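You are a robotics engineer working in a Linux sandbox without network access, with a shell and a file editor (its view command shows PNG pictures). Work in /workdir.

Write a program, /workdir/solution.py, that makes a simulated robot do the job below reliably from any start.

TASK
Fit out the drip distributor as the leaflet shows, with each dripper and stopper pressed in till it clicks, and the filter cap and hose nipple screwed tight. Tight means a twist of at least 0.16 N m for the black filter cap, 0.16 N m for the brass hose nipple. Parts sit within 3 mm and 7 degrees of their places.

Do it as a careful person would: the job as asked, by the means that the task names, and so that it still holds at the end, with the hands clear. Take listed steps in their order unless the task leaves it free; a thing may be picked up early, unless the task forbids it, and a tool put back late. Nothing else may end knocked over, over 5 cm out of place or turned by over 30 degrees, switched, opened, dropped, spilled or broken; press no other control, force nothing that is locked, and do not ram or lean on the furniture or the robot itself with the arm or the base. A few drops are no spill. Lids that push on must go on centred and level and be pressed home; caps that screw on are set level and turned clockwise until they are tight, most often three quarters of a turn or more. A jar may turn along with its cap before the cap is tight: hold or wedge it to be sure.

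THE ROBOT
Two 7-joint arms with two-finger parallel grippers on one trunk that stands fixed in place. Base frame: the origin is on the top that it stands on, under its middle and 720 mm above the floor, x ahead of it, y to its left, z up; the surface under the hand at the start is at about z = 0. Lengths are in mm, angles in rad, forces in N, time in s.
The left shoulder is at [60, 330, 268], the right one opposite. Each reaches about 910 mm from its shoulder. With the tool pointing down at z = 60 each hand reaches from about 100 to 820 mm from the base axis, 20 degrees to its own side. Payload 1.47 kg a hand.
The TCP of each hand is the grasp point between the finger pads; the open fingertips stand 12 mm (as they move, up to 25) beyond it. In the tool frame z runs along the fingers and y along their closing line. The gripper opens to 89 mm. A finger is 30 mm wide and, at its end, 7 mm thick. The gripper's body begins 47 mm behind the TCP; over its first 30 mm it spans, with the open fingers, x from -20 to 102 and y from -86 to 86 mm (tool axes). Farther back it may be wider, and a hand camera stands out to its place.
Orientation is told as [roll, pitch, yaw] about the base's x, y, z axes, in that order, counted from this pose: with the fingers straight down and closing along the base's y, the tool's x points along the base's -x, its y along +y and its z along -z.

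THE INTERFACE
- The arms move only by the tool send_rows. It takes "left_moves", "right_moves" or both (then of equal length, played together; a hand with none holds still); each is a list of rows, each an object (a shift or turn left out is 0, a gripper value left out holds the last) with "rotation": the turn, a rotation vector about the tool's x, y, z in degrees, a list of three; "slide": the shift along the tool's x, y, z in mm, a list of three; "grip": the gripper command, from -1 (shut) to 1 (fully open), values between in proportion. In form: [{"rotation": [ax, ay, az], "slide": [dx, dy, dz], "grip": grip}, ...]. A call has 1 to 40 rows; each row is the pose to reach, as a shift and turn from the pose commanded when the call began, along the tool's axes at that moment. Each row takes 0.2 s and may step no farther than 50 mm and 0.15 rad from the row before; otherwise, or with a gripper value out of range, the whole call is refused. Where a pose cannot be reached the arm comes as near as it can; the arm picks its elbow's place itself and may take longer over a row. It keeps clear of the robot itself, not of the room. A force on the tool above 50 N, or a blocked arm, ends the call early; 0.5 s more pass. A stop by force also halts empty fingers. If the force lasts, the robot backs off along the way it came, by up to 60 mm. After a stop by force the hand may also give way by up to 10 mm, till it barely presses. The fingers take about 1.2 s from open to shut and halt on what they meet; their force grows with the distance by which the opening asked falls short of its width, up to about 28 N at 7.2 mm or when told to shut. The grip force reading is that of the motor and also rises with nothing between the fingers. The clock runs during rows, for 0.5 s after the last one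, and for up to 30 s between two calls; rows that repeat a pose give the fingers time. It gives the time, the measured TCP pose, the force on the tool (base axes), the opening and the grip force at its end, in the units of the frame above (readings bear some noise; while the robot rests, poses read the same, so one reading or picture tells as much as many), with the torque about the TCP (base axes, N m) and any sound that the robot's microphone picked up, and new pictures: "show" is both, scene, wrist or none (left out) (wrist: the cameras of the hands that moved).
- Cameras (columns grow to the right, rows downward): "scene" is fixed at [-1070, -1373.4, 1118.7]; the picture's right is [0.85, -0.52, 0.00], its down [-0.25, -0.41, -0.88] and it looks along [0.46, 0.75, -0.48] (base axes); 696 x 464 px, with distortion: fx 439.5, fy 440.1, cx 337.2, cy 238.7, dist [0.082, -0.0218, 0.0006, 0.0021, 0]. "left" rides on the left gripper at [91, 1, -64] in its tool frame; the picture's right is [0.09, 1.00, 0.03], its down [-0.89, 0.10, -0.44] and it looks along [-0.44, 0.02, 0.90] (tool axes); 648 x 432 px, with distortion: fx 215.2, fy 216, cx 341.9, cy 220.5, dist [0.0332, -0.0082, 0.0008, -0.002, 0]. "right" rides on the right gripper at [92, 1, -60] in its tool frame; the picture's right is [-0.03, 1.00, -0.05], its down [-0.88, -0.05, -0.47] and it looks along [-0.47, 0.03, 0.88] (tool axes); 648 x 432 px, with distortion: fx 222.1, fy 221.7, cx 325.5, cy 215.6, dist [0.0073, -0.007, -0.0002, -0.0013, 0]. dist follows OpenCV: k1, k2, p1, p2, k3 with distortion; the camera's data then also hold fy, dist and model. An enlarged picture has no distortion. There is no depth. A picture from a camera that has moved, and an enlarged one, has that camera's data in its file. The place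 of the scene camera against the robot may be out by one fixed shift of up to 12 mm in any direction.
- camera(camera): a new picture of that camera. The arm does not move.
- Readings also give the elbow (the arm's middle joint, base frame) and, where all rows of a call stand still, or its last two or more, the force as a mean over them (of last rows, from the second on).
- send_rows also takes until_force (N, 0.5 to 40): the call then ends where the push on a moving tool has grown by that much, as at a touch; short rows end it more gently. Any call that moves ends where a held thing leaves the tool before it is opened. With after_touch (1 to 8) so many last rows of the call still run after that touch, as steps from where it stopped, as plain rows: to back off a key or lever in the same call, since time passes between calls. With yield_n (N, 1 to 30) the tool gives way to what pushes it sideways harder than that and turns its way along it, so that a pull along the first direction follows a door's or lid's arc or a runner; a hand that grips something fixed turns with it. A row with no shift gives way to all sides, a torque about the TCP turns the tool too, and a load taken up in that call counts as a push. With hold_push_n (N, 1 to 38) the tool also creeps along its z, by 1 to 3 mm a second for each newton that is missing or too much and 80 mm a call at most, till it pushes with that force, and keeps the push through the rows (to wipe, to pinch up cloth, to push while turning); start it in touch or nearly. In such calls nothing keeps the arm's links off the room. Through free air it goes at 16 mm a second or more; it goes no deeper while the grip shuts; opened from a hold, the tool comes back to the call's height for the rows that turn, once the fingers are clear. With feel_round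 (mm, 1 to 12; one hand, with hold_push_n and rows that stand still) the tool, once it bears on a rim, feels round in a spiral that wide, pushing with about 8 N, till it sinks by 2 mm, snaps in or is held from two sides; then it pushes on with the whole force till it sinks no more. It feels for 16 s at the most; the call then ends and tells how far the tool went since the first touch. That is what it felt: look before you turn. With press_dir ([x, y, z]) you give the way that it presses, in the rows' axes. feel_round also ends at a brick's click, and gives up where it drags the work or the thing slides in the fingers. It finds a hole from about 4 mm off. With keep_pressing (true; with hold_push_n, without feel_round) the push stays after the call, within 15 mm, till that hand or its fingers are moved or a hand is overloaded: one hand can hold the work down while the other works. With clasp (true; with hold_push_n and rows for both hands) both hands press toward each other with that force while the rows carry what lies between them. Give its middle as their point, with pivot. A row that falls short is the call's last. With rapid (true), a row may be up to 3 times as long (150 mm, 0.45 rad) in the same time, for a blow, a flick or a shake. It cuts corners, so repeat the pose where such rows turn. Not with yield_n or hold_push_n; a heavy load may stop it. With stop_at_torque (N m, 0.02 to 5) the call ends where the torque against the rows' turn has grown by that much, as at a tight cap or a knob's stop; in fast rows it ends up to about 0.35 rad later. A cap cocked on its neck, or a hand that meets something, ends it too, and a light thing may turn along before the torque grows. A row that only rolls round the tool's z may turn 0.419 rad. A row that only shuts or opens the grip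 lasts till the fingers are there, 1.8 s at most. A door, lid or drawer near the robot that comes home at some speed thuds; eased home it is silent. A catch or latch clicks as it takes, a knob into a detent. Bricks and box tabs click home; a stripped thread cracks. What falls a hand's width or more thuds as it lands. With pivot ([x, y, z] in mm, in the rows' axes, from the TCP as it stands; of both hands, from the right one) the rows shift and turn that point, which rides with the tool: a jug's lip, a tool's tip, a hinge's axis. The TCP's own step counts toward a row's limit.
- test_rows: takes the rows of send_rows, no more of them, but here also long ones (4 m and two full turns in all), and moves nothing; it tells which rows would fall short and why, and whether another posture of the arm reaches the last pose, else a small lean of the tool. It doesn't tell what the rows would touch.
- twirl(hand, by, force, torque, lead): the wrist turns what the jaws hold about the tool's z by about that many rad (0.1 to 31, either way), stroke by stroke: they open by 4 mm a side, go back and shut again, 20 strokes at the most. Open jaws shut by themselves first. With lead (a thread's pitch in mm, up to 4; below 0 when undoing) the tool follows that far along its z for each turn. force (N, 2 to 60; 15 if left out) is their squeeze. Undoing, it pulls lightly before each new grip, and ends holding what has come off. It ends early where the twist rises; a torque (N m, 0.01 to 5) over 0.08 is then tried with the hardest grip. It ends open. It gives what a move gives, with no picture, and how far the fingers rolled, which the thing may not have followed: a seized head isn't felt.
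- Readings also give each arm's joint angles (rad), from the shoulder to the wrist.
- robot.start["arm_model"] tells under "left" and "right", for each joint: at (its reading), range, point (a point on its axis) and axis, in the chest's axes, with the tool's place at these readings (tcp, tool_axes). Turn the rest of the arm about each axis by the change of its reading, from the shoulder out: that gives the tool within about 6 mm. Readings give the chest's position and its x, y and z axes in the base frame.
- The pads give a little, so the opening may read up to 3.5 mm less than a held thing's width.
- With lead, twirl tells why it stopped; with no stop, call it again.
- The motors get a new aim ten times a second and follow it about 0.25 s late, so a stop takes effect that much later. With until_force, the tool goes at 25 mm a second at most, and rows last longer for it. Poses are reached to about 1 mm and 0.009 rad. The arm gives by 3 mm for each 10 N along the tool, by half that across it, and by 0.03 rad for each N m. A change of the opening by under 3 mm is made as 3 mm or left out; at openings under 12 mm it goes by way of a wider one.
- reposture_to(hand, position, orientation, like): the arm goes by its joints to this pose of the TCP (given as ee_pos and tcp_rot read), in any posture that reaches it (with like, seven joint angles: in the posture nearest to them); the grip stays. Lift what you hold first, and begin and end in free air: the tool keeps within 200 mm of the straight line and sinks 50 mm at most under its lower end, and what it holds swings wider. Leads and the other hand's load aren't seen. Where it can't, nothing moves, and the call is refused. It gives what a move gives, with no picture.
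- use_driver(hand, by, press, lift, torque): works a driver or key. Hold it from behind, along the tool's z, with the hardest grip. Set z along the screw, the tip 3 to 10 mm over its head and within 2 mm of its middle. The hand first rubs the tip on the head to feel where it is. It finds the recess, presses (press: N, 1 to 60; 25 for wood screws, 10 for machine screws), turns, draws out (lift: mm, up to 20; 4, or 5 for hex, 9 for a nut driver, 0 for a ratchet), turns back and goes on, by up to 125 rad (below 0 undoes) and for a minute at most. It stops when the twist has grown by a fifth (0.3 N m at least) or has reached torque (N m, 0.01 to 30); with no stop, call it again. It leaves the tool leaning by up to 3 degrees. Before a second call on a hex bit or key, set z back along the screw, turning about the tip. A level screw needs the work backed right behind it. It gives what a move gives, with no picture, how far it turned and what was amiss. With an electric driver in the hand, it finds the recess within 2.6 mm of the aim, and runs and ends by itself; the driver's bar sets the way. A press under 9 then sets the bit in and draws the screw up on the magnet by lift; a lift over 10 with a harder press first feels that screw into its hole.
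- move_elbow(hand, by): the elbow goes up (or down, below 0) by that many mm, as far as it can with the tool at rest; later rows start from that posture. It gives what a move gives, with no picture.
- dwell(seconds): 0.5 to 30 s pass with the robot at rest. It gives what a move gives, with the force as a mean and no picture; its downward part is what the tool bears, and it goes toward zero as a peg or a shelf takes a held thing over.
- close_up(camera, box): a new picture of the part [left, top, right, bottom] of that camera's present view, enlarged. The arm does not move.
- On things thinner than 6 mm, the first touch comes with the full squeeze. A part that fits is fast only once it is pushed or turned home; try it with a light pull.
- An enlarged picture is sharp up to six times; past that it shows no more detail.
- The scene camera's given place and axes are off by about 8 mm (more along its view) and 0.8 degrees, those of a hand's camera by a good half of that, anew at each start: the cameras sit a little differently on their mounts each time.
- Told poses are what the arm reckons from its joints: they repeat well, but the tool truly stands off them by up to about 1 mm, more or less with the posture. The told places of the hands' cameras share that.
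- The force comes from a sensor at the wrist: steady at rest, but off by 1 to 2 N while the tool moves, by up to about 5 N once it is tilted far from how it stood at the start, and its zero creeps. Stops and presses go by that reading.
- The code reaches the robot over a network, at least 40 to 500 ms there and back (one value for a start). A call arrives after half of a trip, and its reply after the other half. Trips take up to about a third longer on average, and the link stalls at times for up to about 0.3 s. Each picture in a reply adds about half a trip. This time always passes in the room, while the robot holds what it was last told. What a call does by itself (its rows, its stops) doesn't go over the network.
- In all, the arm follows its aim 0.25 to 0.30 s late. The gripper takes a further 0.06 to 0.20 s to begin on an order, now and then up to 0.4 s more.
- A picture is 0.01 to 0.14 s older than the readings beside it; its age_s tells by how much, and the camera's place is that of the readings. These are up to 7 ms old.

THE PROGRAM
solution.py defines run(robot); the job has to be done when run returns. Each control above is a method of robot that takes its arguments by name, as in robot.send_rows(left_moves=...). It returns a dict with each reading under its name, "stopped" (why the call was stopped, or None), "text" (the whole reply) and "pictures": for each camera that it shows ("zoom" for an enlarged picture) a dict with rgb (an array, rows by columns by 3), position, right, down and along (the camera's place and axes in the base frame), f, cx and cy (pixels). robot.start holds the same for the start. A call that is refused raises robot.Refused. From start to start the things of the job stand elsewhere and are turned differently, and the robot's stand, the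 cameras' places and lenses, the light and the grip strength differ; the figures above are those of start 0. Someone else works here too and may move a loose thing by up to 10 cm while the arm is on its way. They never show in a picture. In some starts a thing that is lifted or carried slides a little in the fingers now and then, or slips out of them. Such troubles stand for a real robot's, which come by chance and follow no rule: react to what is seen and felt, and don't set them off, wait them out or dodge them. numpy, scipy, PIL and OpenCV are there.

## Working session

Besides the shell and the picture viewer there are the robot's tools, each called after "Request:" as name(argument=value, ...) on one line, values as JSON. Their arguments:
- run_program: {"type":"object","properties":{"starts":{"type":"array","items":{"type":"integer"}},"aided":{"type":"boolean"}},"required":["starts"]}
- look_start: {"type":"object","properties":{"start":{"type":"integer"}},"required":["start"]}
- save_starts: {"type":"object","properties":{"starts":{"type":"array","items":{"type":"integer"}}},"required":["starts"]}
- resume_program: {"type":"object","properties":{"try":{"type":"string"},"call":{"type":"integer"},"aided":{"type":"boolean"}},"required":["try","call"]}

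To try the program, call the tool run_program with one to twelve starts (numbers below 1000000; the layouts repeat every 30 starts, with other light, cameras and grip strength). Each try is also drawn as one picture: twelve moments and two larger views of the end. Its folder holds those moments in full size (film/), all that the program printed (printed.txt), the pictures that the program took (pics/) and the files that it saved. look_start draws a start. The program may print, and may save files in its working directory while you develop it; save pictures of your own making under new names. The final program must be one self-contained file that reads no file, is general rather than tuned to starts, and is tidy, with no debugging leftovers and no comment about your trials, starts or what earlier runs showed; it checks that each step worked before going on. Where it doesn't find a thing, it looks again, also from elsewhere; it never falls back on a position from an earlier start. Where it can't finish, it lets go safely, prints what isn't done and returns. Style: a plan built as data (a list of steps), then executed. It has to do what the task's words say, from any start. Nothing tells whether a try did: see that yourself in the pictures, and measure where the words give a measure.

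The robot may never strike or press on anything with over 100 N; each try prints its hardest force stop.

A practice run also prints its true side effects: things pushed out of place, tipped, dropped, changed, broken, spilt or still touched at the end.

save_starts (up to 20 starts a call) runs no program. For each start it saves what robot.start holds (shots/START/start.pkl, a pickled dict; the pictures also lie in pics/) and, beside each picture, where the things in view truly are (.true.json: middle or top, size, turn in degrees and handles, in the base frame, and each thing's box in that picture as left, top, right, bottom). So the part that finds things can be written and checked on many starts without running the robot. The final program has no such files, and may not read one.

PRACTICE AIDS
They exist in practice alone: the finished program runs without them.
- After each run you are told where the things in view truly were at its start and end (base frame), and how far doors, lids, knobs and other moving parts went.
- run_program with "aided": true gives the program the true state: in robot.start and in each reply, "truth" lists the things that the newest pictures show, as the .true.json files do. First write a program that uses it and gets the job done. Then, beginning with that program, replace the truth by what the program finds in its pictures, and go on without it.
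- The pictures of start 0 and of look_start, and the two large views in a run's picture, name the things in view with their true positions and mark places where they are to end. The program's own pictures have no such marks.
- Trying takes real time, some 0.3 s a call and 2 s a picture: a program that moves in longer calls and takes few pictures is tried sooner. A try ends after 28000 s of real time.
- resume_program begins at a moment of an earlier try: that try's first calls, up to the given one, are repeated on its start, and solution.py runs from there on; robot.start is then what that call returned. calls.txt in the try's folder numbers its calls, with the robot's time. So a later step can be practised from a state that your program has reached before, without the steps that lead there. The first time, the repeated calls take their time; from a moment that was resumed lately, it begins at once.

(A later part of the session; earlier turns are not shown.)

View /workdir/view/a.jpg

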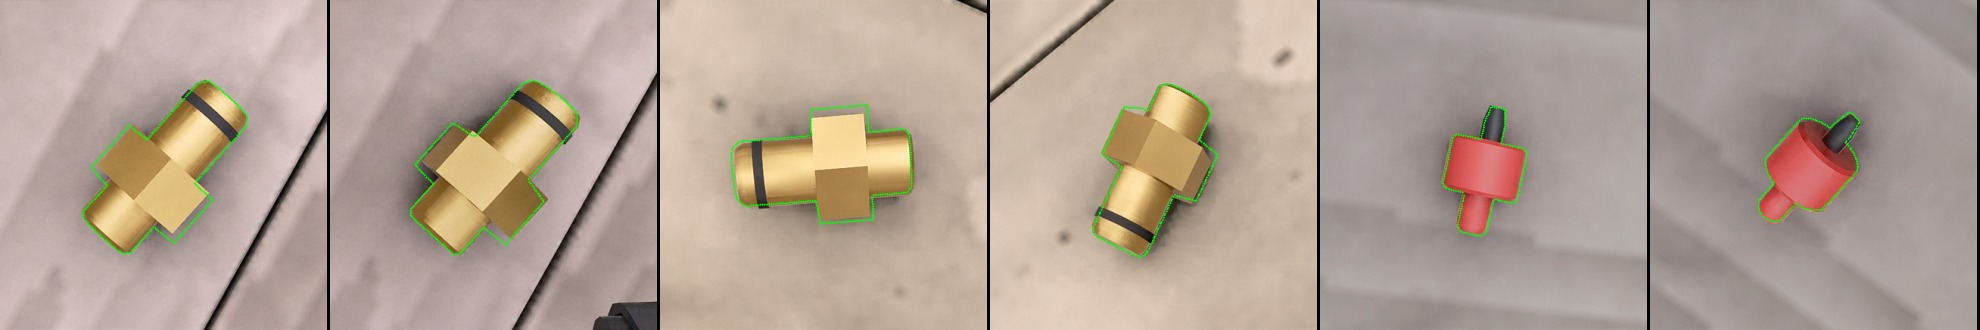

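```bash
cd /workdir && wc -l src/*.py dev/*.py && cat src/00_head.py src/10_kin.py src/20_cam.py
```

```text
   81 src/00_head.py
  148 src/10_kin.py
   80 src/20_cam.py
  172 src/25_fit.py
  212 src/27_shape.py
  106 src/30_map.py
   55 src/35_room.py
   97 src/40_parts.py
  239 src/50_arm.py
  120 src/60_survey.py
   21 dev/hand.py
    1 dev/keys.py
   33 dev/kin0.py
   21 dev/leaf.py
   16 dev/mont.py
   59 dev/off.py
   18 dev/ortho.py
   11 dev/raw.py
   27 dev/t1.py
    7 dev/t2.py
    7 dev/t3.py
    5 dev/t4.py
   15 dev/t5.py
   17 dev/t6.py
   16 dev/tile.py
   14 dev/truth.py
   23 dev/x1.py
   24 dev/x2.py
   24 dev/x3.py
   36 dev/x4.py
    2 dev/x5.py
   23 dev/x6.py
   22 dev/x7.py
   50 dev/xlib.py
 1802 total
"""Fit out the drip distributor as its leaflet shows.

Lengths are in mm, forces in N.  Poses are 4x4 matrices in the base frame.  The plan
(PLAN, at the end of the file) is a list of steps that the Fitter carries out in order.
"""
import itertools
from contextlib import suppress
from dataclasses import dataclass, field, replace

import cv2
import numpy as np
from scipy import ndimage
from scipy.optimize import least_squares
from scipy.spatial import cKDTree
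from scipy.spatial.transform import Rotation


class Trouble(Exception):
    """An action did not work; the step it belongs to may be tried again."""


# ---------------------------------------------------------------- geometry

UP = np.array([0.0, 0.0, 1.0])


def norm(v):
    return np.linalg.norm(v, axis=-1)


def unit(v):
    return v / np.maximum(norm(v), 1e-9)[..., None]


def pose(rotation=np.eye(3), position=(0.0, 0.0, 0.0)):
    result = np.eye(4)
    result[:3, :3], result[:3, 3] = rotation, position
    return result


def shifted(frame, by):
    return pose(frame[:3, :3], frame[:3, 3] + by)


def to_base(frame, points):
    return points @ frame[:3, :3].T + frame[:3, 3]


def to_local(frame, points):
    return (points - frame[:3, 3]) @ frame[:3, :3]


def turn(vector):
    return Rotation.from_rotvec(vector).as_matrix()


def direction(heading, elevation=0.0):
    """Unit vector for a compass heading and an elevation, both in degrees."""
    h, e = np.radians([heading, elevation])
    return np.array([np.cos(h) * np.cos(e), np.sin(h) * np.cos(e), np.sin(e)])


def heading_of(vector):
    return float(np.degrees(np.arctan2(vector[1], vector[0])))


def elevation_of(vector):
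    return float(np.degrees(np.arctan2(vector[2], norm(vector[:2]))))


def attitude(heading, lean=0.0):
    """Tool axes with the camera's side toward `heading`; a positive lean raises the camera."""
    return turn(UP * np.radians(heading)) @ turn([0, -np.radians(lean), 0]) @ np.diag([1.0, -1, -1])


def frame_along(axis, position):
    """A frame with z along `axis` and a level x."""
    x = direction(heading_of(axis) + 90)
    return pose(np.column_stack([x, np.cross(axis, x), axis]), position)


# ---------------------------------------------------------------- the robot's shape

FULL_OPENING = 88.8
FINGER_HALF_WIDTH = 15.0
MAST = np.array([[0, 0, 25, 52], [40, 0, 85, 38], [-50, 0, 85, 42], [-130, 0, 850, 85]]
                + [[15 - 0.27 * h, 0, 100 + h, 26] for h in range(0, 700, 40)], float)


def fingertip(opening):
    """How far the fingertips stand beyond the TCP; they swing on links of 55 mm."""
    return np.sqrt(55.0 ** 2 - (opening / 2 - 8.9) ** 2) - 30.0


def hand_boxes(opening, camera):
    """The hand as boxes (low corner, high corner) in tool axes, for the half with y >= 0."""
    y, tip, (cx, _, cz) = opening / 2, fingertip(opening), camera
    return np.array([
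        [[-15, y, tip - 42], [15, y + 6.5, tip]],
        [[-9, y, tip - 45], [9, y + 13, tip - 8]],
        [[-15, y, -47], [15, y + 15, tip - 40]],
        [[-8, y, -50], [8, y + 30, tip - 48]],
        [[-8, y, -70], [8, y + 48, tip - 60]],
        [[-24, 0, -80], [33, 52, -46]],
        [[-38, 0, -180], [38, 54, -80]],
        [[-58, 0, -120], [-30, 19, -78]],
        [[30, 0, -128], [cx, 12, cz - 25]],
        [[cx - 22, 0, cz - 40], [cx + 10, 25, cz - 2]],
        [[cx, 0, cz - 40], [cx + 20, 25, cz - 14]],
        [[-42, 0, -290], [42, 42, -180]]])


def hand_balls(opening, camera):
    """The hand as balls (x, y, z, radius) in tool axes."""
    y, tip, (cx, cy, cz) = opening / 2, fingertip(opening), camera
    half = [[0, y + 4, tip - 14, 19], [0, y + 6, tip - 38, 18], [0, y + 30, tip - 66, 18],
            [4, 22, -78, 38], [0, 18, -122, 42]]
    rest = [[-40, 0, -99, 29], [cx, cy, cz - 20, 30], [55, 0, -112, 15],
            [0, 0, -165, 44], [0, 0, -205, 44], [0, 0, -248, 46]]
    return np.array(half + [[x, -y, z, r] for x, y, z, r in half] + rest, float)


def ball_gap(a, b):
    """Least gap between two sets of balls, for each posture in a batch."""
    p, q = a[..., :3], np.swapaxes(b[..., :3], -1, -2)
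    apart = np.sqrt(np.abs((p * p).sum(-1, keepdims=True) + (q * q).sum(-2, keepdims=True) - 2 * p @ q))
    return (apart - a[..., :, None, 3] - b[..., None, :, 3]).min(axis=(-1, -2))


class Chain:
    """Kinematics of one arm, for batches of postures."""

    def __init__(self, start, side):
        model = start["arm_model"][side]
        chest = pose(np.array(start["chest axes"]).T, start["chest position"])
        self.zero = np.array(model["at"])
        self.low, self.high = np.array(model["range"]).T
        self.points = to_base(chest, np.array(model["point"]))
        self.axes = unit(np.array(model["axis"]) @ chest[:3, :3].T)
        self.tool = chest @ pose(np.array(model["tool_axes"]).T, model["tcp"])
        self.cross = np.cross(np.eye(3), self.axes[:, None])
        self.column = np.array([[*self.points[0, :2], z, 54] for z in range(20, 270, 40)])
        self.seeds = np.random.default_rng(0).uniform(
            [-2.4, -1.3, -0.2, 0.6, -3.0, -1.5, 0], [2.4, 1.5, 0.2, 3.1, 3.0, 2.9, 0], (60000, 7))
        self.seed_tree = cKDTree(np.vstack([self._key(self.forward(seeds)[0])
                                            for seeds in np.split(self.seeds, 20)]))

    @staticmethod
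    def _key(tools):
        return np.hstack([tools[:, :3, 3] / 200 - 1.2 * tools[:, :3, 2], tools[:, :3, 2]])

    def forward(self, postures):
        """Tool poses, joint points and joint axes."""
        angles = (np.atleast_2d(postures) - self.zero)[..., None, None]
        rotation, shift, points, axes = np.eye(3)[None], np.zeros((len(angles), 3)), [], []
        for i, cross in enumerate(self.cross):
            points.append(rotation @ self.points[i] + shift)
            rotation = rotation @ (np.eye(3) + np.sin(angles[:, i]) * cross
                                   + (1 - np.cos(angles[:, i])) * (cross @ cross))
            shift = points[-1] - rotation @ self.points[i]
            axes.append(rotation @ self.axes[i])
        motion = np.tile(np.eye(4), (len(angles), 1, 1))
        motion[:, :3, :3], motion[:, :3, 3] = rotation, shift
        return motion @ self.tool, np.stack(points, 1), np.stack(axes, 1)

    def follow(self, tools, postures, rounds=10, settle=0):
        """Postures near the given ones that reach the tool poses, and which of them do."""
        postures = np.array(postures, float)
        for step in range(rounds):
            now, points, axes = self.forward(postures)
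            twist = np.cross(now[:, :3, :3], tools[:, :3, :3], axis=1).sum(axis=2) / 2
            error = np.hstack([(tools[:, :3, 3] - now[:, :3, 3]) / 300, twist])
            lever = now[:, None, :3, 3] - points
            jac_t = np.concatenate([np.cross(axes, lever) / 300, axes], axis=2)
            jac = jac_t.transpose(0, 2, 1)
            pull = np.zeros_like(postures)
            if step < settle:
                pull = np.clip(postures, self.low + 0.4, self.high - 0.4) - postures
                pull[:, 2] = -0.2 * postures[:, 2]
            wanted = error[..., None] - jac @ pull[..., None]
            move = (jac_t @ np.linalg.solve(jac @ jac_t + 1e-3 * np.eye(6), wanted))[..., 0] + pull
            postures += move / np.maximum(1, np.abs(move).max(axis=1, keepdims=True) / 0.5)
        facing = (now[:, :3, :3] * tools[:, :3, :3]).sum(axis=(1, 2)) > 2.9
        return postures, (norm(error) < 2e-3) & facing & (self.slack(postures) > 0.1)

    def solve(self, tools, tries=5):
        """Distinct postures for a batch of tool poses, with the index of the pose of each."""
        nearest = self.seed_tree.query(self._key(tools), tries)[1].ravel()
        index = np.repeat(np.arange(len(tools)), tries)
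        postures, tools = self.seeds[nearest], tools[index]
        now, _, axes = self.forward(postures)
        have, want = now[:, :3, 0], tools[:, :3, 0]
        postures[:, 6] = np.arctan2((np.cross(have, want) * axes[:, 6]).sum(1), (have * want).sum(1))
        postures, _ = self.follow(tools, postures, rounds=5)
        postures = (postures + np.pi) % (2 * np.pi) - np.pi
        postures, good = self.follow(tools, postures, rounds=12, settle=8)
        postures, index = postures[good], index[good]
        first = np.unique(np.column_stack([index, np.round(postures[:, 4:] / 1.5)]), axis=0,
                          return_index=True)[1]
        return postures[first], index[first]

    def slack(self, postures):
        return np.minimum(postures - self.low, self.high - postures).min(axis=-1)

    def strain(self, postures):
        """How awkward postures are: near a joint's end, stretched, twisted or wrist in line."""
        return (6 * np.maximum(0, 0.45 - self.slack(postures)) + np.abs(postures[:, 2])
                + 6 * np.maximum(0, 1.0 - postures[:, 3])
                + 4 * np.maximum(0, 0.4 - np.abs(postures[:, 5])))

    def balls(self, postures, hand):
        """Balls round the upper arm, the forearm with the wrist, and the hand."""
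        tools, points, axes = self.forward(postures)
        shoulder, top, elbow, wrist = (points[:, i] for i in (1, 2, 3, 5))
        root = wrist + axes[:, 4] * ((elbow - wrist) * axes[:, 4]).sum(1, keepdims=True)
        motor = shoulder + 85 * axes[:, 1]
        upper = [(shoulder + 40 * axes[:, 1], 50)]
        upper += [(motor + t * (top - motor), 50) for t in np.linspace(0, 1, 6)]
        upper += [(elbow + side * axes[:, 3], 52) for side in (-50, 50)]
        fore = [(root + t * (wrist - root), 46) for t in np.linspace(0, 0.87, 8)]
        fore += [(wrist + side * axes[:, 5], 38) for side in (-38, 0, 38)]

        def stack(balls):
            return np.stack([np.column_stack([c, np.full(len(c), r)]) for c, r in balls], axis=1)

        held = [(tools[:, :3, :3] @ ball[:3] + tools[:, :3, 3], ball[3]) for ball in hand]
        return stack(upper), stack(fore), stack(held)


# ---------------------------------------------------------------- cameras

class View:
    """One picture of a hand camera, with its lens and its corrected place."""

    def __init__(self, picture, mount, opening=FULL_OPENING, robot=()):
        self.rgb = np.ascontiguousarray(picture["rgb"])
        self.size = np.array(self.rgb.shape[1::-1])
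        axes = np.column_stack([picture[key] for key in ("right", "down", "along")])
        self.told = pose(Rotation.from_matrix(axes).as_matrix(), picture["position"])
        self.focal = np.array([picture["f"], picture.get("fy", picture["f"])])
        self.centre = np.array([picture["cx"], picture["cy"]])
        self.distortion = np.array(picture.get("dist", np.zeros(5)))
        self.mount, self.opening, self.robot = mount, opening, robot

    @property
    def pose(self):
        return self.told @ self.mount.correction

    @property
    def tool(self):
        return self.told @ np.linalg.inv(self.mount.told)

    def _distort(self, flat):
        if not self.distortion.any():
            return flat
        k1, k2, p1, p2, k3 = self.distortion
        x, y = flat[..., 0], flat[..., 1]
        r2 = np.minimum(x * x + y * y, 4.0)
        gain = 1 + r2 * (k1 + r2 * (k2 + r2 * k3))
        return np.stack([x * gain + 2 * p1 * x * y + p2 * (r2 + 2 * x * x),
                         y * gain + 2 * p2 * x * y + p1 * (r2 + 2 * y * y)], axis=-1)

    def project(self, points):
        local = to_local(self.pose, points)
        flat = np.clip(local[..., :2] / np.maximum(local[..., 2:], 1e-3), -5, 5)
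        return self._distort(flat) * self.focal + self.centre

    def bearings(self, pixels):
        """Unit rays through pixels, in the camera's own axes."""
        flat = seen = (np.asarray(pixels, float) - self.centre) / self.focal
        for _ in range(6):
            flat = flat + seen - self._distort(flat)
        return unit(np.concatenate([flat, np.ones_like(flat[..., :1])], axis=-1))

    def on_level(self, pixels, z):
        """Where the rays through pixels meet the level z."""
        eye, rays = self.pose[:3, 3], self.bearings(pixels) @ self.pose[:3, :3].T
        return eye + rays * (z - eye[2]) / np.minimum(rays[..., 2:], -1e-3)

    def shows(self, points, border=0):
        pixels = self.project(points)
        return ((pixels >= border) & (pixels <= self.size - 1 - border)).all(axis=-1)

    def pixels_per_mm(self, point):
        return self.focal[0] / max(to_local(self.pose, point)[2], 1.0)


@dataclass
class Mount:
    """A camera's place on its hand as told, and the correction found for it."""
    told: np.ndarray = None
    correction: np.ndarray = field(default_factory=pose)


def sample(image, pixels):
    """Bilinear samples of an image at a two-dimensional array of pixels."""
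    return cv2.remap(image, pixels.astype(np.float32), None, cv2.INTER_LINEAR,
                     borderMode=cv2.BORDER_REPLICATE)


def blurred(image, sigma):
    return cv2.GaussianBlur(image.astype(np.float32), (0, 0), sigma)


def morphed(image, operation, size):
    disc = cv2.getStructuringElement(cv2.MORPH_ELLIPSE, (size, size))
    return cv2.morphologyEx(image.astype(np.float32), operation, disc)
```

```bash
cd /workdir && cat src/25_fit.py src/27_shape.py
```

```text
def hand_mask(view, opening, grow=2.0):
    """The pixels of a view that the camera's own hand covers."""
    mask = np.zeros(view.rgb.shape[:2], np.uint8)
    for (low, high), side in itertools.product(hand_boxes(opening, np.zeros(3))[:6], (1, -1)):
        corners = np.array(list(itertools.product(*zip(low - grow, high + grow)))) * [1, side, 1]
        fill_hull(mask, view.project(to_base(view.tool, corners)))
    return mask > 0


def fill_hull(mask, pixels):
    cv2.fillConvexPoly(mask, cv2.convexHull(np.round(pixels * 8).astype(np.int32)), 1, shift=3)


def brightness(view):
    return view.rgb.astype(np.float32).mean(axis=2)


# ---------------------------------------------------------------- fitting outlines to pictures

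@dataclass
class Marks:
    """Points on a model's edges, and where a picture shows those edges."""
    view: View
    ends: np.ndarray
    share: np.ndarray
    normals: np.ndarray
    pixels: np.ndarray
    strength: np.ndarray = None

    def only(self, keep):
        arrays = (self.ends, self.share, self.normals, self.pixels)
        return Marks(self.view, *(array[keep] for array in arrays))

    def misfit(self, vertices):
        first, second = vertices[self.ends[:, 0]], vertices[self.ends[:, 1]]
        points = first + self.share[:, None] * (second - first)
        return ((self.view.project(points) - self.pixels) * self.normals).sum(axis=1)

    def snap(self, image, reach):
        """Move the marks to the nearest clear edge: a fall outward, or in colour any change."""
        steps = np.arange(-reach - 1, reach + 2)
        profile = sample(image, self.pixels[:, None] + steps[:, None] * self.normals[:, None])
        fall = profile[:, :-2] - profile[:, 2:]
        fall = norm(fall) if fall.ndim == 3 else fall
        near = np.exp(-0.7 * (steps[2:-2] / reach) ** 2)
        peak, rows = np.argmax(fall[:, 1:-1] * near, axis=1) + 1, np.arange(len(fall))
        before, top, after = (fall[rows, peak + i] for i in (-1, 0, 1))
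        between = np.clip((after - before) / np.maximum(4 * top - 2 * (before + after), 1e-6), -1, 1)
        self.pixels = self.pixels + (peak - reach + between)[:, None] * self.normals
        self.strength = np.clip(top / max(np.median(top), 1e-6), 0, 1)
        return self


def marks_along(view, vertices, ends, spacing=4.0):
    """Marks spread along edges that have the model's inside on their right."""
    pixels = view.project(vertices)
    span = pixels[ends[:, 1]] - pixels[ends[:, 0]]
    length = np.cumsum(norm(span))
    along = np.arange(0, length[-1], min(spacing, length[-1] / 12))
    edge = np.searchsorted(length, along, side="right")
    share = 1 - (length[edge] - along) / norm(span)[edge]
    marks = Marks(view, ends[edge], share, unit(span[edge, ::-1] * [1, -1]),
                  pixels[ends[edge, 0]] + share[:, None] * span[edge])
    return marks.only(((marks.pixels > 3) & (marks.pixels < view.size - 4)).all(axis=1))


def hull_marks(view, vertices, indices, spacing=4.0):
    """Marks round the outline of one convex piece of a model."""
    pixels = view.project(vertices[indices]).astype(np.float32)
    ring = np.asarray(indices)[cv2.convexHull(pixels, returnPoints=False).ravel()]
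    return marks_along(view, vertices, np.column_stack([ring, np.roll(ring, -1)]), spacing)


def softened(residuals, scale):
    """Residuals whose squares grow only slowly beyond `scale`, so that outliers do no harm."""
    return np.sign(residuals) * scale * np.sqrt(np.log1p((residuals / scale) ** 2))


def minimise(residuals, values):
    return least_squares(lambda change: residuals(values + change - 1), np.ones(len(values)),
                         diff_step=1e-4, x_scale="jac", max_nfev=12, ftol=1e-4).x + values - 1


# ---------------------------------------------------------------- calibrating the hand cameras

def crossing(view_a, bearings_a, view_b, bearings_b):
    """Where pairs of rays pass each other, and the angle by which they miss."""
    (a, ray_a), (b, ray_b) = ((view.pose[:3, 3], bearings @ view.pose[:3, :3].T)
                              for view, bearings in ((view_a, bearings_a), (view_b, bearings_b)))
    across = np.cross(ray_a, ray_b)
    reach = (np.cross(b - a, ray_b) * across).sum(axis=1) / np.maximum(norm(across) ** 2, 1e-9)
    return a + reach[:, None] * ray_a, unit(across) @ (b - a) / np.maximum(reach, 50)


def matched_features(views):
    """Spots seen in two views: a list of (view, bearings, other view, its bearings)."""
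    sift, features, pairs = cv2.SIFT_create(2500, contrastThreshold=0.012), [], []
    for view in views:
        free = ~hand_mask(view, FULL_OPENING, grow=7.0)
        spots, looks = sift.detectAndCompute(cv2.cvtColor(view.rgb, cv2.COLOR_RGB2GRAY),
                                             free.astype(np.uint8))
        features.append((view, view.bearings(np.array([s.pt for s in spots]) - 0.25), looks))
    for (view_a, at_a, looks_a), (view_b, at_b, looks_b) in itertools.combinations(features, 2):
        matches = cv2.BFMatcher().knnMatch(looks_a, looks_b, k=2)
        index = np.array([(best.queryIdx, best.trainIdx) for best, second in matches
                          if best.distance < 0.8 * second.distance], int).reshape(-1, 2)
        points, miss = crossing(view_a, at_a[index[:, 0]], view_b, at_b[index[:, 1]])
        index = index[(np.abs(miss) < 0.05) & (points[:, 2] > -900) & (points[:, 2] < 330)]
        if len(index) > 12:
            pairs.append((view_a, at_a[index[:, 0]], view_b, at_b[index[:, 1]]))
    return pairs


def pad_edges(side):
    """The far edge and the tip edge of an open finger's pad, in tool axes."""
    y, tip = FULL_OPENING / 2, fingertip(FULL_OPENING) - 1.45
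    ends = np.array([[-14.8, y, tip - 32], [-14.8, y, tip - 5], [-9, y, tip], [9, y, tip]])
    return ends[::side] * [1, side, 1]


def calibrate(views):
    """Correct a camera's place from its own open fingers and from spots seen twice."""
    def apply(values):
        views[0].mount.correction = pose(turn(np.radians(values[3:])), values[:3])

    def residuals(values):
        apply(values)
        parts = [values / [5, 5, 8, 0.5, 0.5, 0.5]]
        parts += [softened(crossing(*pair)[1] * 220, reach / 4) for pair in pairs]
        parts += [3 * marks.strength * softened(marks.misfit(edges), reach / 4)
                  for marks, edges in zip(fingers, outlines)]
        return np.concatenate(parts)

    pairs, values = matched_features(views), np.zeros(6)
    lightest = np.max([brightness(view) for view in views], axis=0)
    dark = -np.minimum(lightest, 0.7 * np.median(lightest))
    outlines = [to_base(views[0].tool, pad_edges(side)) for side in (1, -1)]
    for reach in (28, 12, 5, 2):
        apply(values)
        fingers = [marks_along(views[0], edges, np.arange(4).reshape(2, 2), 1.5).snap(dark, reach)
                   for edges in outlines]
        values = minimise(residuals, values)
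    apply(values)


def level_grid(low, high, step, z=0.0):
    x, y = np.meshgrid(*(np.arange(a, b, step, np.float32) for a, b in zip(low, high)), indexing="ij")
    return np.stack([x, y, np.full_like(x, z)], axis=-1)


def texture(view):
    """The fine pattern of a picture, free of lighting; zero on the hand and outside."""
    grey = np.log(brightness(view) + 10)
    fine = cv2.GaussianBlur(grey, (0, 0), 0.7) - cv2.GaussianBlur(grey, (0, 0), 2.5)
    fine /= np.sqrt(cv2.GaussianBlur(fine * fine, (0, 0), 4) + 1e-4)
    fine[hand_mask(view, FULL_OPENING, grow=6.0)] = 0
    return np.pad(fine[1:-1, 1:-1], 1)


def table_height(views):
    """The level at which the pictures' patterns agree best."""
    grid, levels = level_grid((-100, -1000), (600, 1000), 5), np.arange(-24.0, 18, 2)
    patterns, agreement = [texture(view) for view in views], []
    for z in levels:
        seen = np.array([sample(pattern, view.project(grid + UP * z))
                         for pattern, view in zip(patterns, views)])
        agreement.append((seen.sum(axis=0) ** 2 - (seen ** 2).sum(axis=0)).sum())
    best = np.argmax(agreement[1:-1])
    below, top, above = agreement[best:best + 3]
    return float(levels[best + 1] + (above - below) / (2 * top - below - above))


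# ---------------------------------------------------------------- shapes and their places

def lathe(*rings, sides=32, at=(0.0, 0.0)):
    """The corners of a convex turned piece, from rings of (height, radius)."""
    angles = np.arange(sides) * 2 * np.pi / sides
    return np.array([[at[0] + r * np.cos(a), at[1] + r * np.sin(a), z]
                     for z, r in rings for a in angles])


def slab(xs, ys, top):
    return np.array([[x, y, top] for x in xs for y in ys], float)


@dataclass(frozen=True)
class Body:
    """Convex pieces at a place and a size; `match` tells how well pictures bear that out."""
    pieces: tuple
    frame: np.ndarray
    scale: float
    match: float = 0.0

    def point(self, local):
        return to_base(self.frame, np.asarray(local, float) * self.scale)

    @property
    def axis(self):
        return self.frame[:3, 2]

    @property
    def vertices(self):
        return self.point(np.vstack(self.pieces))

    @property
    def middle(self):
        return self.point(self.pieces[0].mean(axis=0))

    def changed(self, values):
        """Shifted (mm), turned about its middle (degrees) and grown (percent) by seven values."""
        spin, gain = turn(np.radians(values[3:6])), 1 + values[6] / 100
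        origin = self.middle + values[:3] + gain * spin @ (self.frame[:3, 3] - self.middle)
        return replace(self, frame=pose(spin @ self.frame[:3, :3], origin), scale=self.scale * gain)

    def moved_to(self, middle):
        return replace(self, frame=shifted(self.frame, middle - self.middle))

    def outline(self, view, hidden=None):
        """Marks round the silhouette, without those on hidden pixels."""
        vertices, found = self.vertices, []
        groups = np.split(np.arange(len(vertices)), np.cumsum([len(p) for p in self.pieces])[:-1])
        covered = np.zeros(view.rgb.shape[:2], np.uint8) if hidden is None else hidden.astype(np.uint8)
        for group in groups:
            fill_hull(covered, view.project(vertices[group]))
            marks = hull_marks(view, vertices, group, 3.0)
            found.append((marks.ends, marks.share, marks.normals, marks.pixels))
        marks = Marks(view, *map(np.concatenate, zip(*found)))
        column, row = np.round(marks.pixels + 2.5 * marks.normals).astype(int).T
        return marks.only(covered[row, column] == 0)


def doubled(vectors):
    """Vectors with their angle doubled, so that opposite ones agree."""
    x, y = vectors[..., 0], vectors[..., 1]
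    return np.stack([x * x - y * y, 2 * x * y], axis=-1)


def slopes(tint, colours):
    """At each pixel, which way the tint falls and along which line any colour changes."""
    rise = np.stack(np.gradient(blurred(np.dstack([tint, colours]), 1.2), axis=(1, 0)), axis=-1)
    fall, edge = -rise[:, :, 0], doubled(rise[:, :, 1:]).mean(axis=2)
    return np.dstack([fall / (norm(fall)[..., None] + 0.012), edge / (norm(edge)[..., None] + 1.5e-4)])


def search(view, tint, guesses, reach, grain, hidden=None):
    """The guesses, each shifted across the view to where its outline fits; best first."""
    density = view.pixels_per_mm(guesses[0].middle)
    shrink = min(1.0, 1.2 / (grain * density))
    reach, colours = int(reach * density * shrink) + 1, shades(view)
    falls = slopes(*(cv2.resize(image, None, fx=shrink, fy=shrink, interpolation=cv2.INTER_AREA)
                     for image in (tint(*cv2.split(colours)), colours)))
    falls = np.pad(falls, ((reach, reach + 2), (reach, reach + 2), (0, 0)))
    found = []
    for guess in guesses:
        marks = guess.outline(view, hidden)
        if len(marks.pixels) < 12:
            continue
        spots = np.round((marks.pixels + 0.5) * shrink - 0.5).astype(int)
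        (left, top), (right, bottom) = spots.min(axis=0), spots.max(axis=0) + 1
        stencil = np.zeros((bottom - top, right - left, 4), np.float32)
        np.add.at(stencil, (spots[:, 1] - top, spots[:, 0] - left),
                  np.hstack([marks.normals, doubled(marks.normals)]) / (2 * len(spots)))
        window = falls[top:bottom + 2 * reach, left:right + 2 * reach]
        _, score, _, shift = cv2.minMaxLoc(cv2.matchTemplate(window, stencil, cv2.TM_CCORR))
        pixel = view.project(guess.middle) + (np.array(shift) - reach) / shrink
        ray = view.bearings(pixel)
        middle = to_base(view.pose, ray * to_local(view.pose, guess.middle)[2] / ray[2])
        found.append(replace(guess.moved_to(middle), match=score))
    return sorted(found, key=lambda body: -body.match)


def refine(guess, sights, freedom, reaches=(2.0, 1.2, 0.6)):
    """Fit a body to sights of (view, image, hidden pixels), within a freedom for each value.

    Each view may also drift a little, since the arm does not know its pose exactly."""
    spread = np.diag(freedom)[np.array(freedom) > 0]

    def unpack(values):
        drifts = values[len(spread):].reshape(-1, 3)
        return guess.changed(values[:len(spread)] @ spread), 0.3 * (drifts - drifts.mean(axis=0))

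    def misfits(values):
        body, drifts = unpack(values)
        vertices = body.vertices
        return [(marks, marks.misfit(vertices + drifts[i]), density) for i, marks, density in edges]

    def residuals(values):
        return np.concatenate([values] + [
            marks.strength * softened(misfit / density, reach / 4) * 60 / np.sqrt(len(misfit))
            for marks, misfit, density in misfits(values)])

    values = np.zeros(len(spread) + 3 * max(1, len(sights)))
    for reach in reaches:
        (body, drifts), edges = unpack(values), []
        for i, (view, image, hidden) in enumerate(sights):
            marks = body.moved_to(body.middle + drifts[i]).outline(view, hidden)
            density = view.pixels_per_mm(body.middle)
            if len(marks.pixels) >= 10:
                edges.append((i, marks.snap(image, max(3, round(reach * density))), density))
        if not edges:
            return replace(guess, match=0.0)
        values = minimise(residuals, values)
    return replace(unpack(values)[0], match=np.mean([
        np.mean((np.abs(misfit) < 0.8 + 0.2 * density) & (marks.strength > 0.25))
        for marks, misfit, density in misfits(values)]))


def shades(view):
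    """Logarithms of the colours, relative to the picture's usual colour."""
    logs = np.log(blurred(view.rgb, 0.8) + 12)
    return logs - np.median(logs[::4, ::4].reshape(-1, 3), axis=0)


def darkness(red, green, blue):
    return -(red + green + blue) / 3


# ---------------------------------------------------------------- the distributor and the rack

@dataclass(frozen=True)
class Seat:
    """An upright tube on the distributor, in its axes: x away from the robot, y to the filter."""
    x: float
    y: float
    top: float
    bore: float
    wall: float

    def rim(self, radius):
        return lathe((self.top, radius), at=(self.x, self.y))


SEATS = {f"{row} port {number}": Seat(x, 115.0 - 46 * number, 51.5, 4.0, 7.8)
         for row, x in (("back", 23.0), ("front", -23.0)) for number in (1, 2, 3, 4)}
SEATS["well"] = Seat(14.8, 132.2, 61.0, 12.6, 17.0)
SEATS["inlet"] = Seat(-31.4, 165.2, 47.0, 8.15, 13.0)
BORES = tuple(seat.rim(seat.bore) for seat in SEATS.values())
HOUSING = (slab((-50.5, 41), (-92, 96), 40), slab((-50.5, 41), (96, 184), 28),
           slab((-64, 55), (-107, 201), 12.5), lathe((49, 21), at=(14.8, 132.2)),
           *(seat.rim(seat.wall) for seat in SEATS.values()))
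RACK_HOLES = tuple(lathe((17, 4.9), at=(x, y)) for x in (-66, -22, 22, 66) for y in (-23, 23))
RACK = (slab((-87.7, 87.7), (-44.5, 44.5), 17),)


def overlay(views, images, level):
    """The images laid on a level of the map: at each place their median, 0 where unseen."""
    flats = (laid_flat(view, image, level, widest=1.0) for view, image in zip(views, images))
    layers = np.array([np.where(shown, layer, np.nan).astype(np.float16) for layer, shown in flats])
    layers.sort(axis=0)
    count = np.isfinite(layers).sum(axis=0, keepdims=True)
    middle = [np.take_along_axis(layers, index, 0)[0] for index in (count // 2, (count - 1) // 2)]
    return np.nan_to_num(middle).mean(axis=0, dtype=np.float32)


def spot_distributor(views, table):
    """The distributor's rough place: a long dark grey block with light all round it."""
    grey = (np.clip(np.minimum(-c[..., 0], 4 * (c[..., 2] - c[..., 0])), 0, 0.35)
            for c in map(shades, views))
    dark, best = overlay(views, grey, table + 32), (-np.inf, None)
    grid, near = level_grid(MAP_LOW, MAP_HIGH, MAP_STEP, table), level_grid((-180,) * 2, (181,) * 2, 2)
    on_table = (np.abs(grid[..., 0] - 290) < 190) & (np.abs(grid[..., 1]) < 680)
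    for yaw in range(-32, 33, 4):
        spin = turn(UP * np.radians(yaw))
        outside = (np.abs(near @ spin)[..., :2] - [46, 138]).max(axis=2)
        inner, outer = outside < -4, (outside > 8) & (outside < 26)
        score = cv2.filter2D(dark, -1, inner / inner.sum() - outer / outer.sum()) * on_table
        if score.max() > best[0]:
            middle = grid.reshape(-1, 3)[score.argmax()]
            best = score.max(), pose(spin, middle - spin @ [-5, 46, 0])
    return Body(BORES, best[1], 1.0)


def fit_holes(guess, views, reach, yaws, growths):
    """The exact place of a level thing with dark holes, from a rough one."""
    for _ in range(2):
        guesses = [guess.changed(np.array([0, 0, growth / 100 * guess.pieces[0][0, 2], 0, 0, yaw, growth]))
                   for yaw in yaws for growth in growths]
        guess = (search(views[0], darkness, guesses, reach, 1.3) or [guess])[0]
        reach, yaws, growths = 5, (-1, -0.5, 0, 0.5, 1), (-1, 0, 1)
    sights = [(view, -blurred(brightness(view), 0.8), ~unhidden(view))
              for view in views if view.shows(guess.vertices).mean() > 0.5]
    return refine(guess, sights, (5, 5, 3, 0, 0, 2, 2), (3.0, 1.5, 0.7))
```

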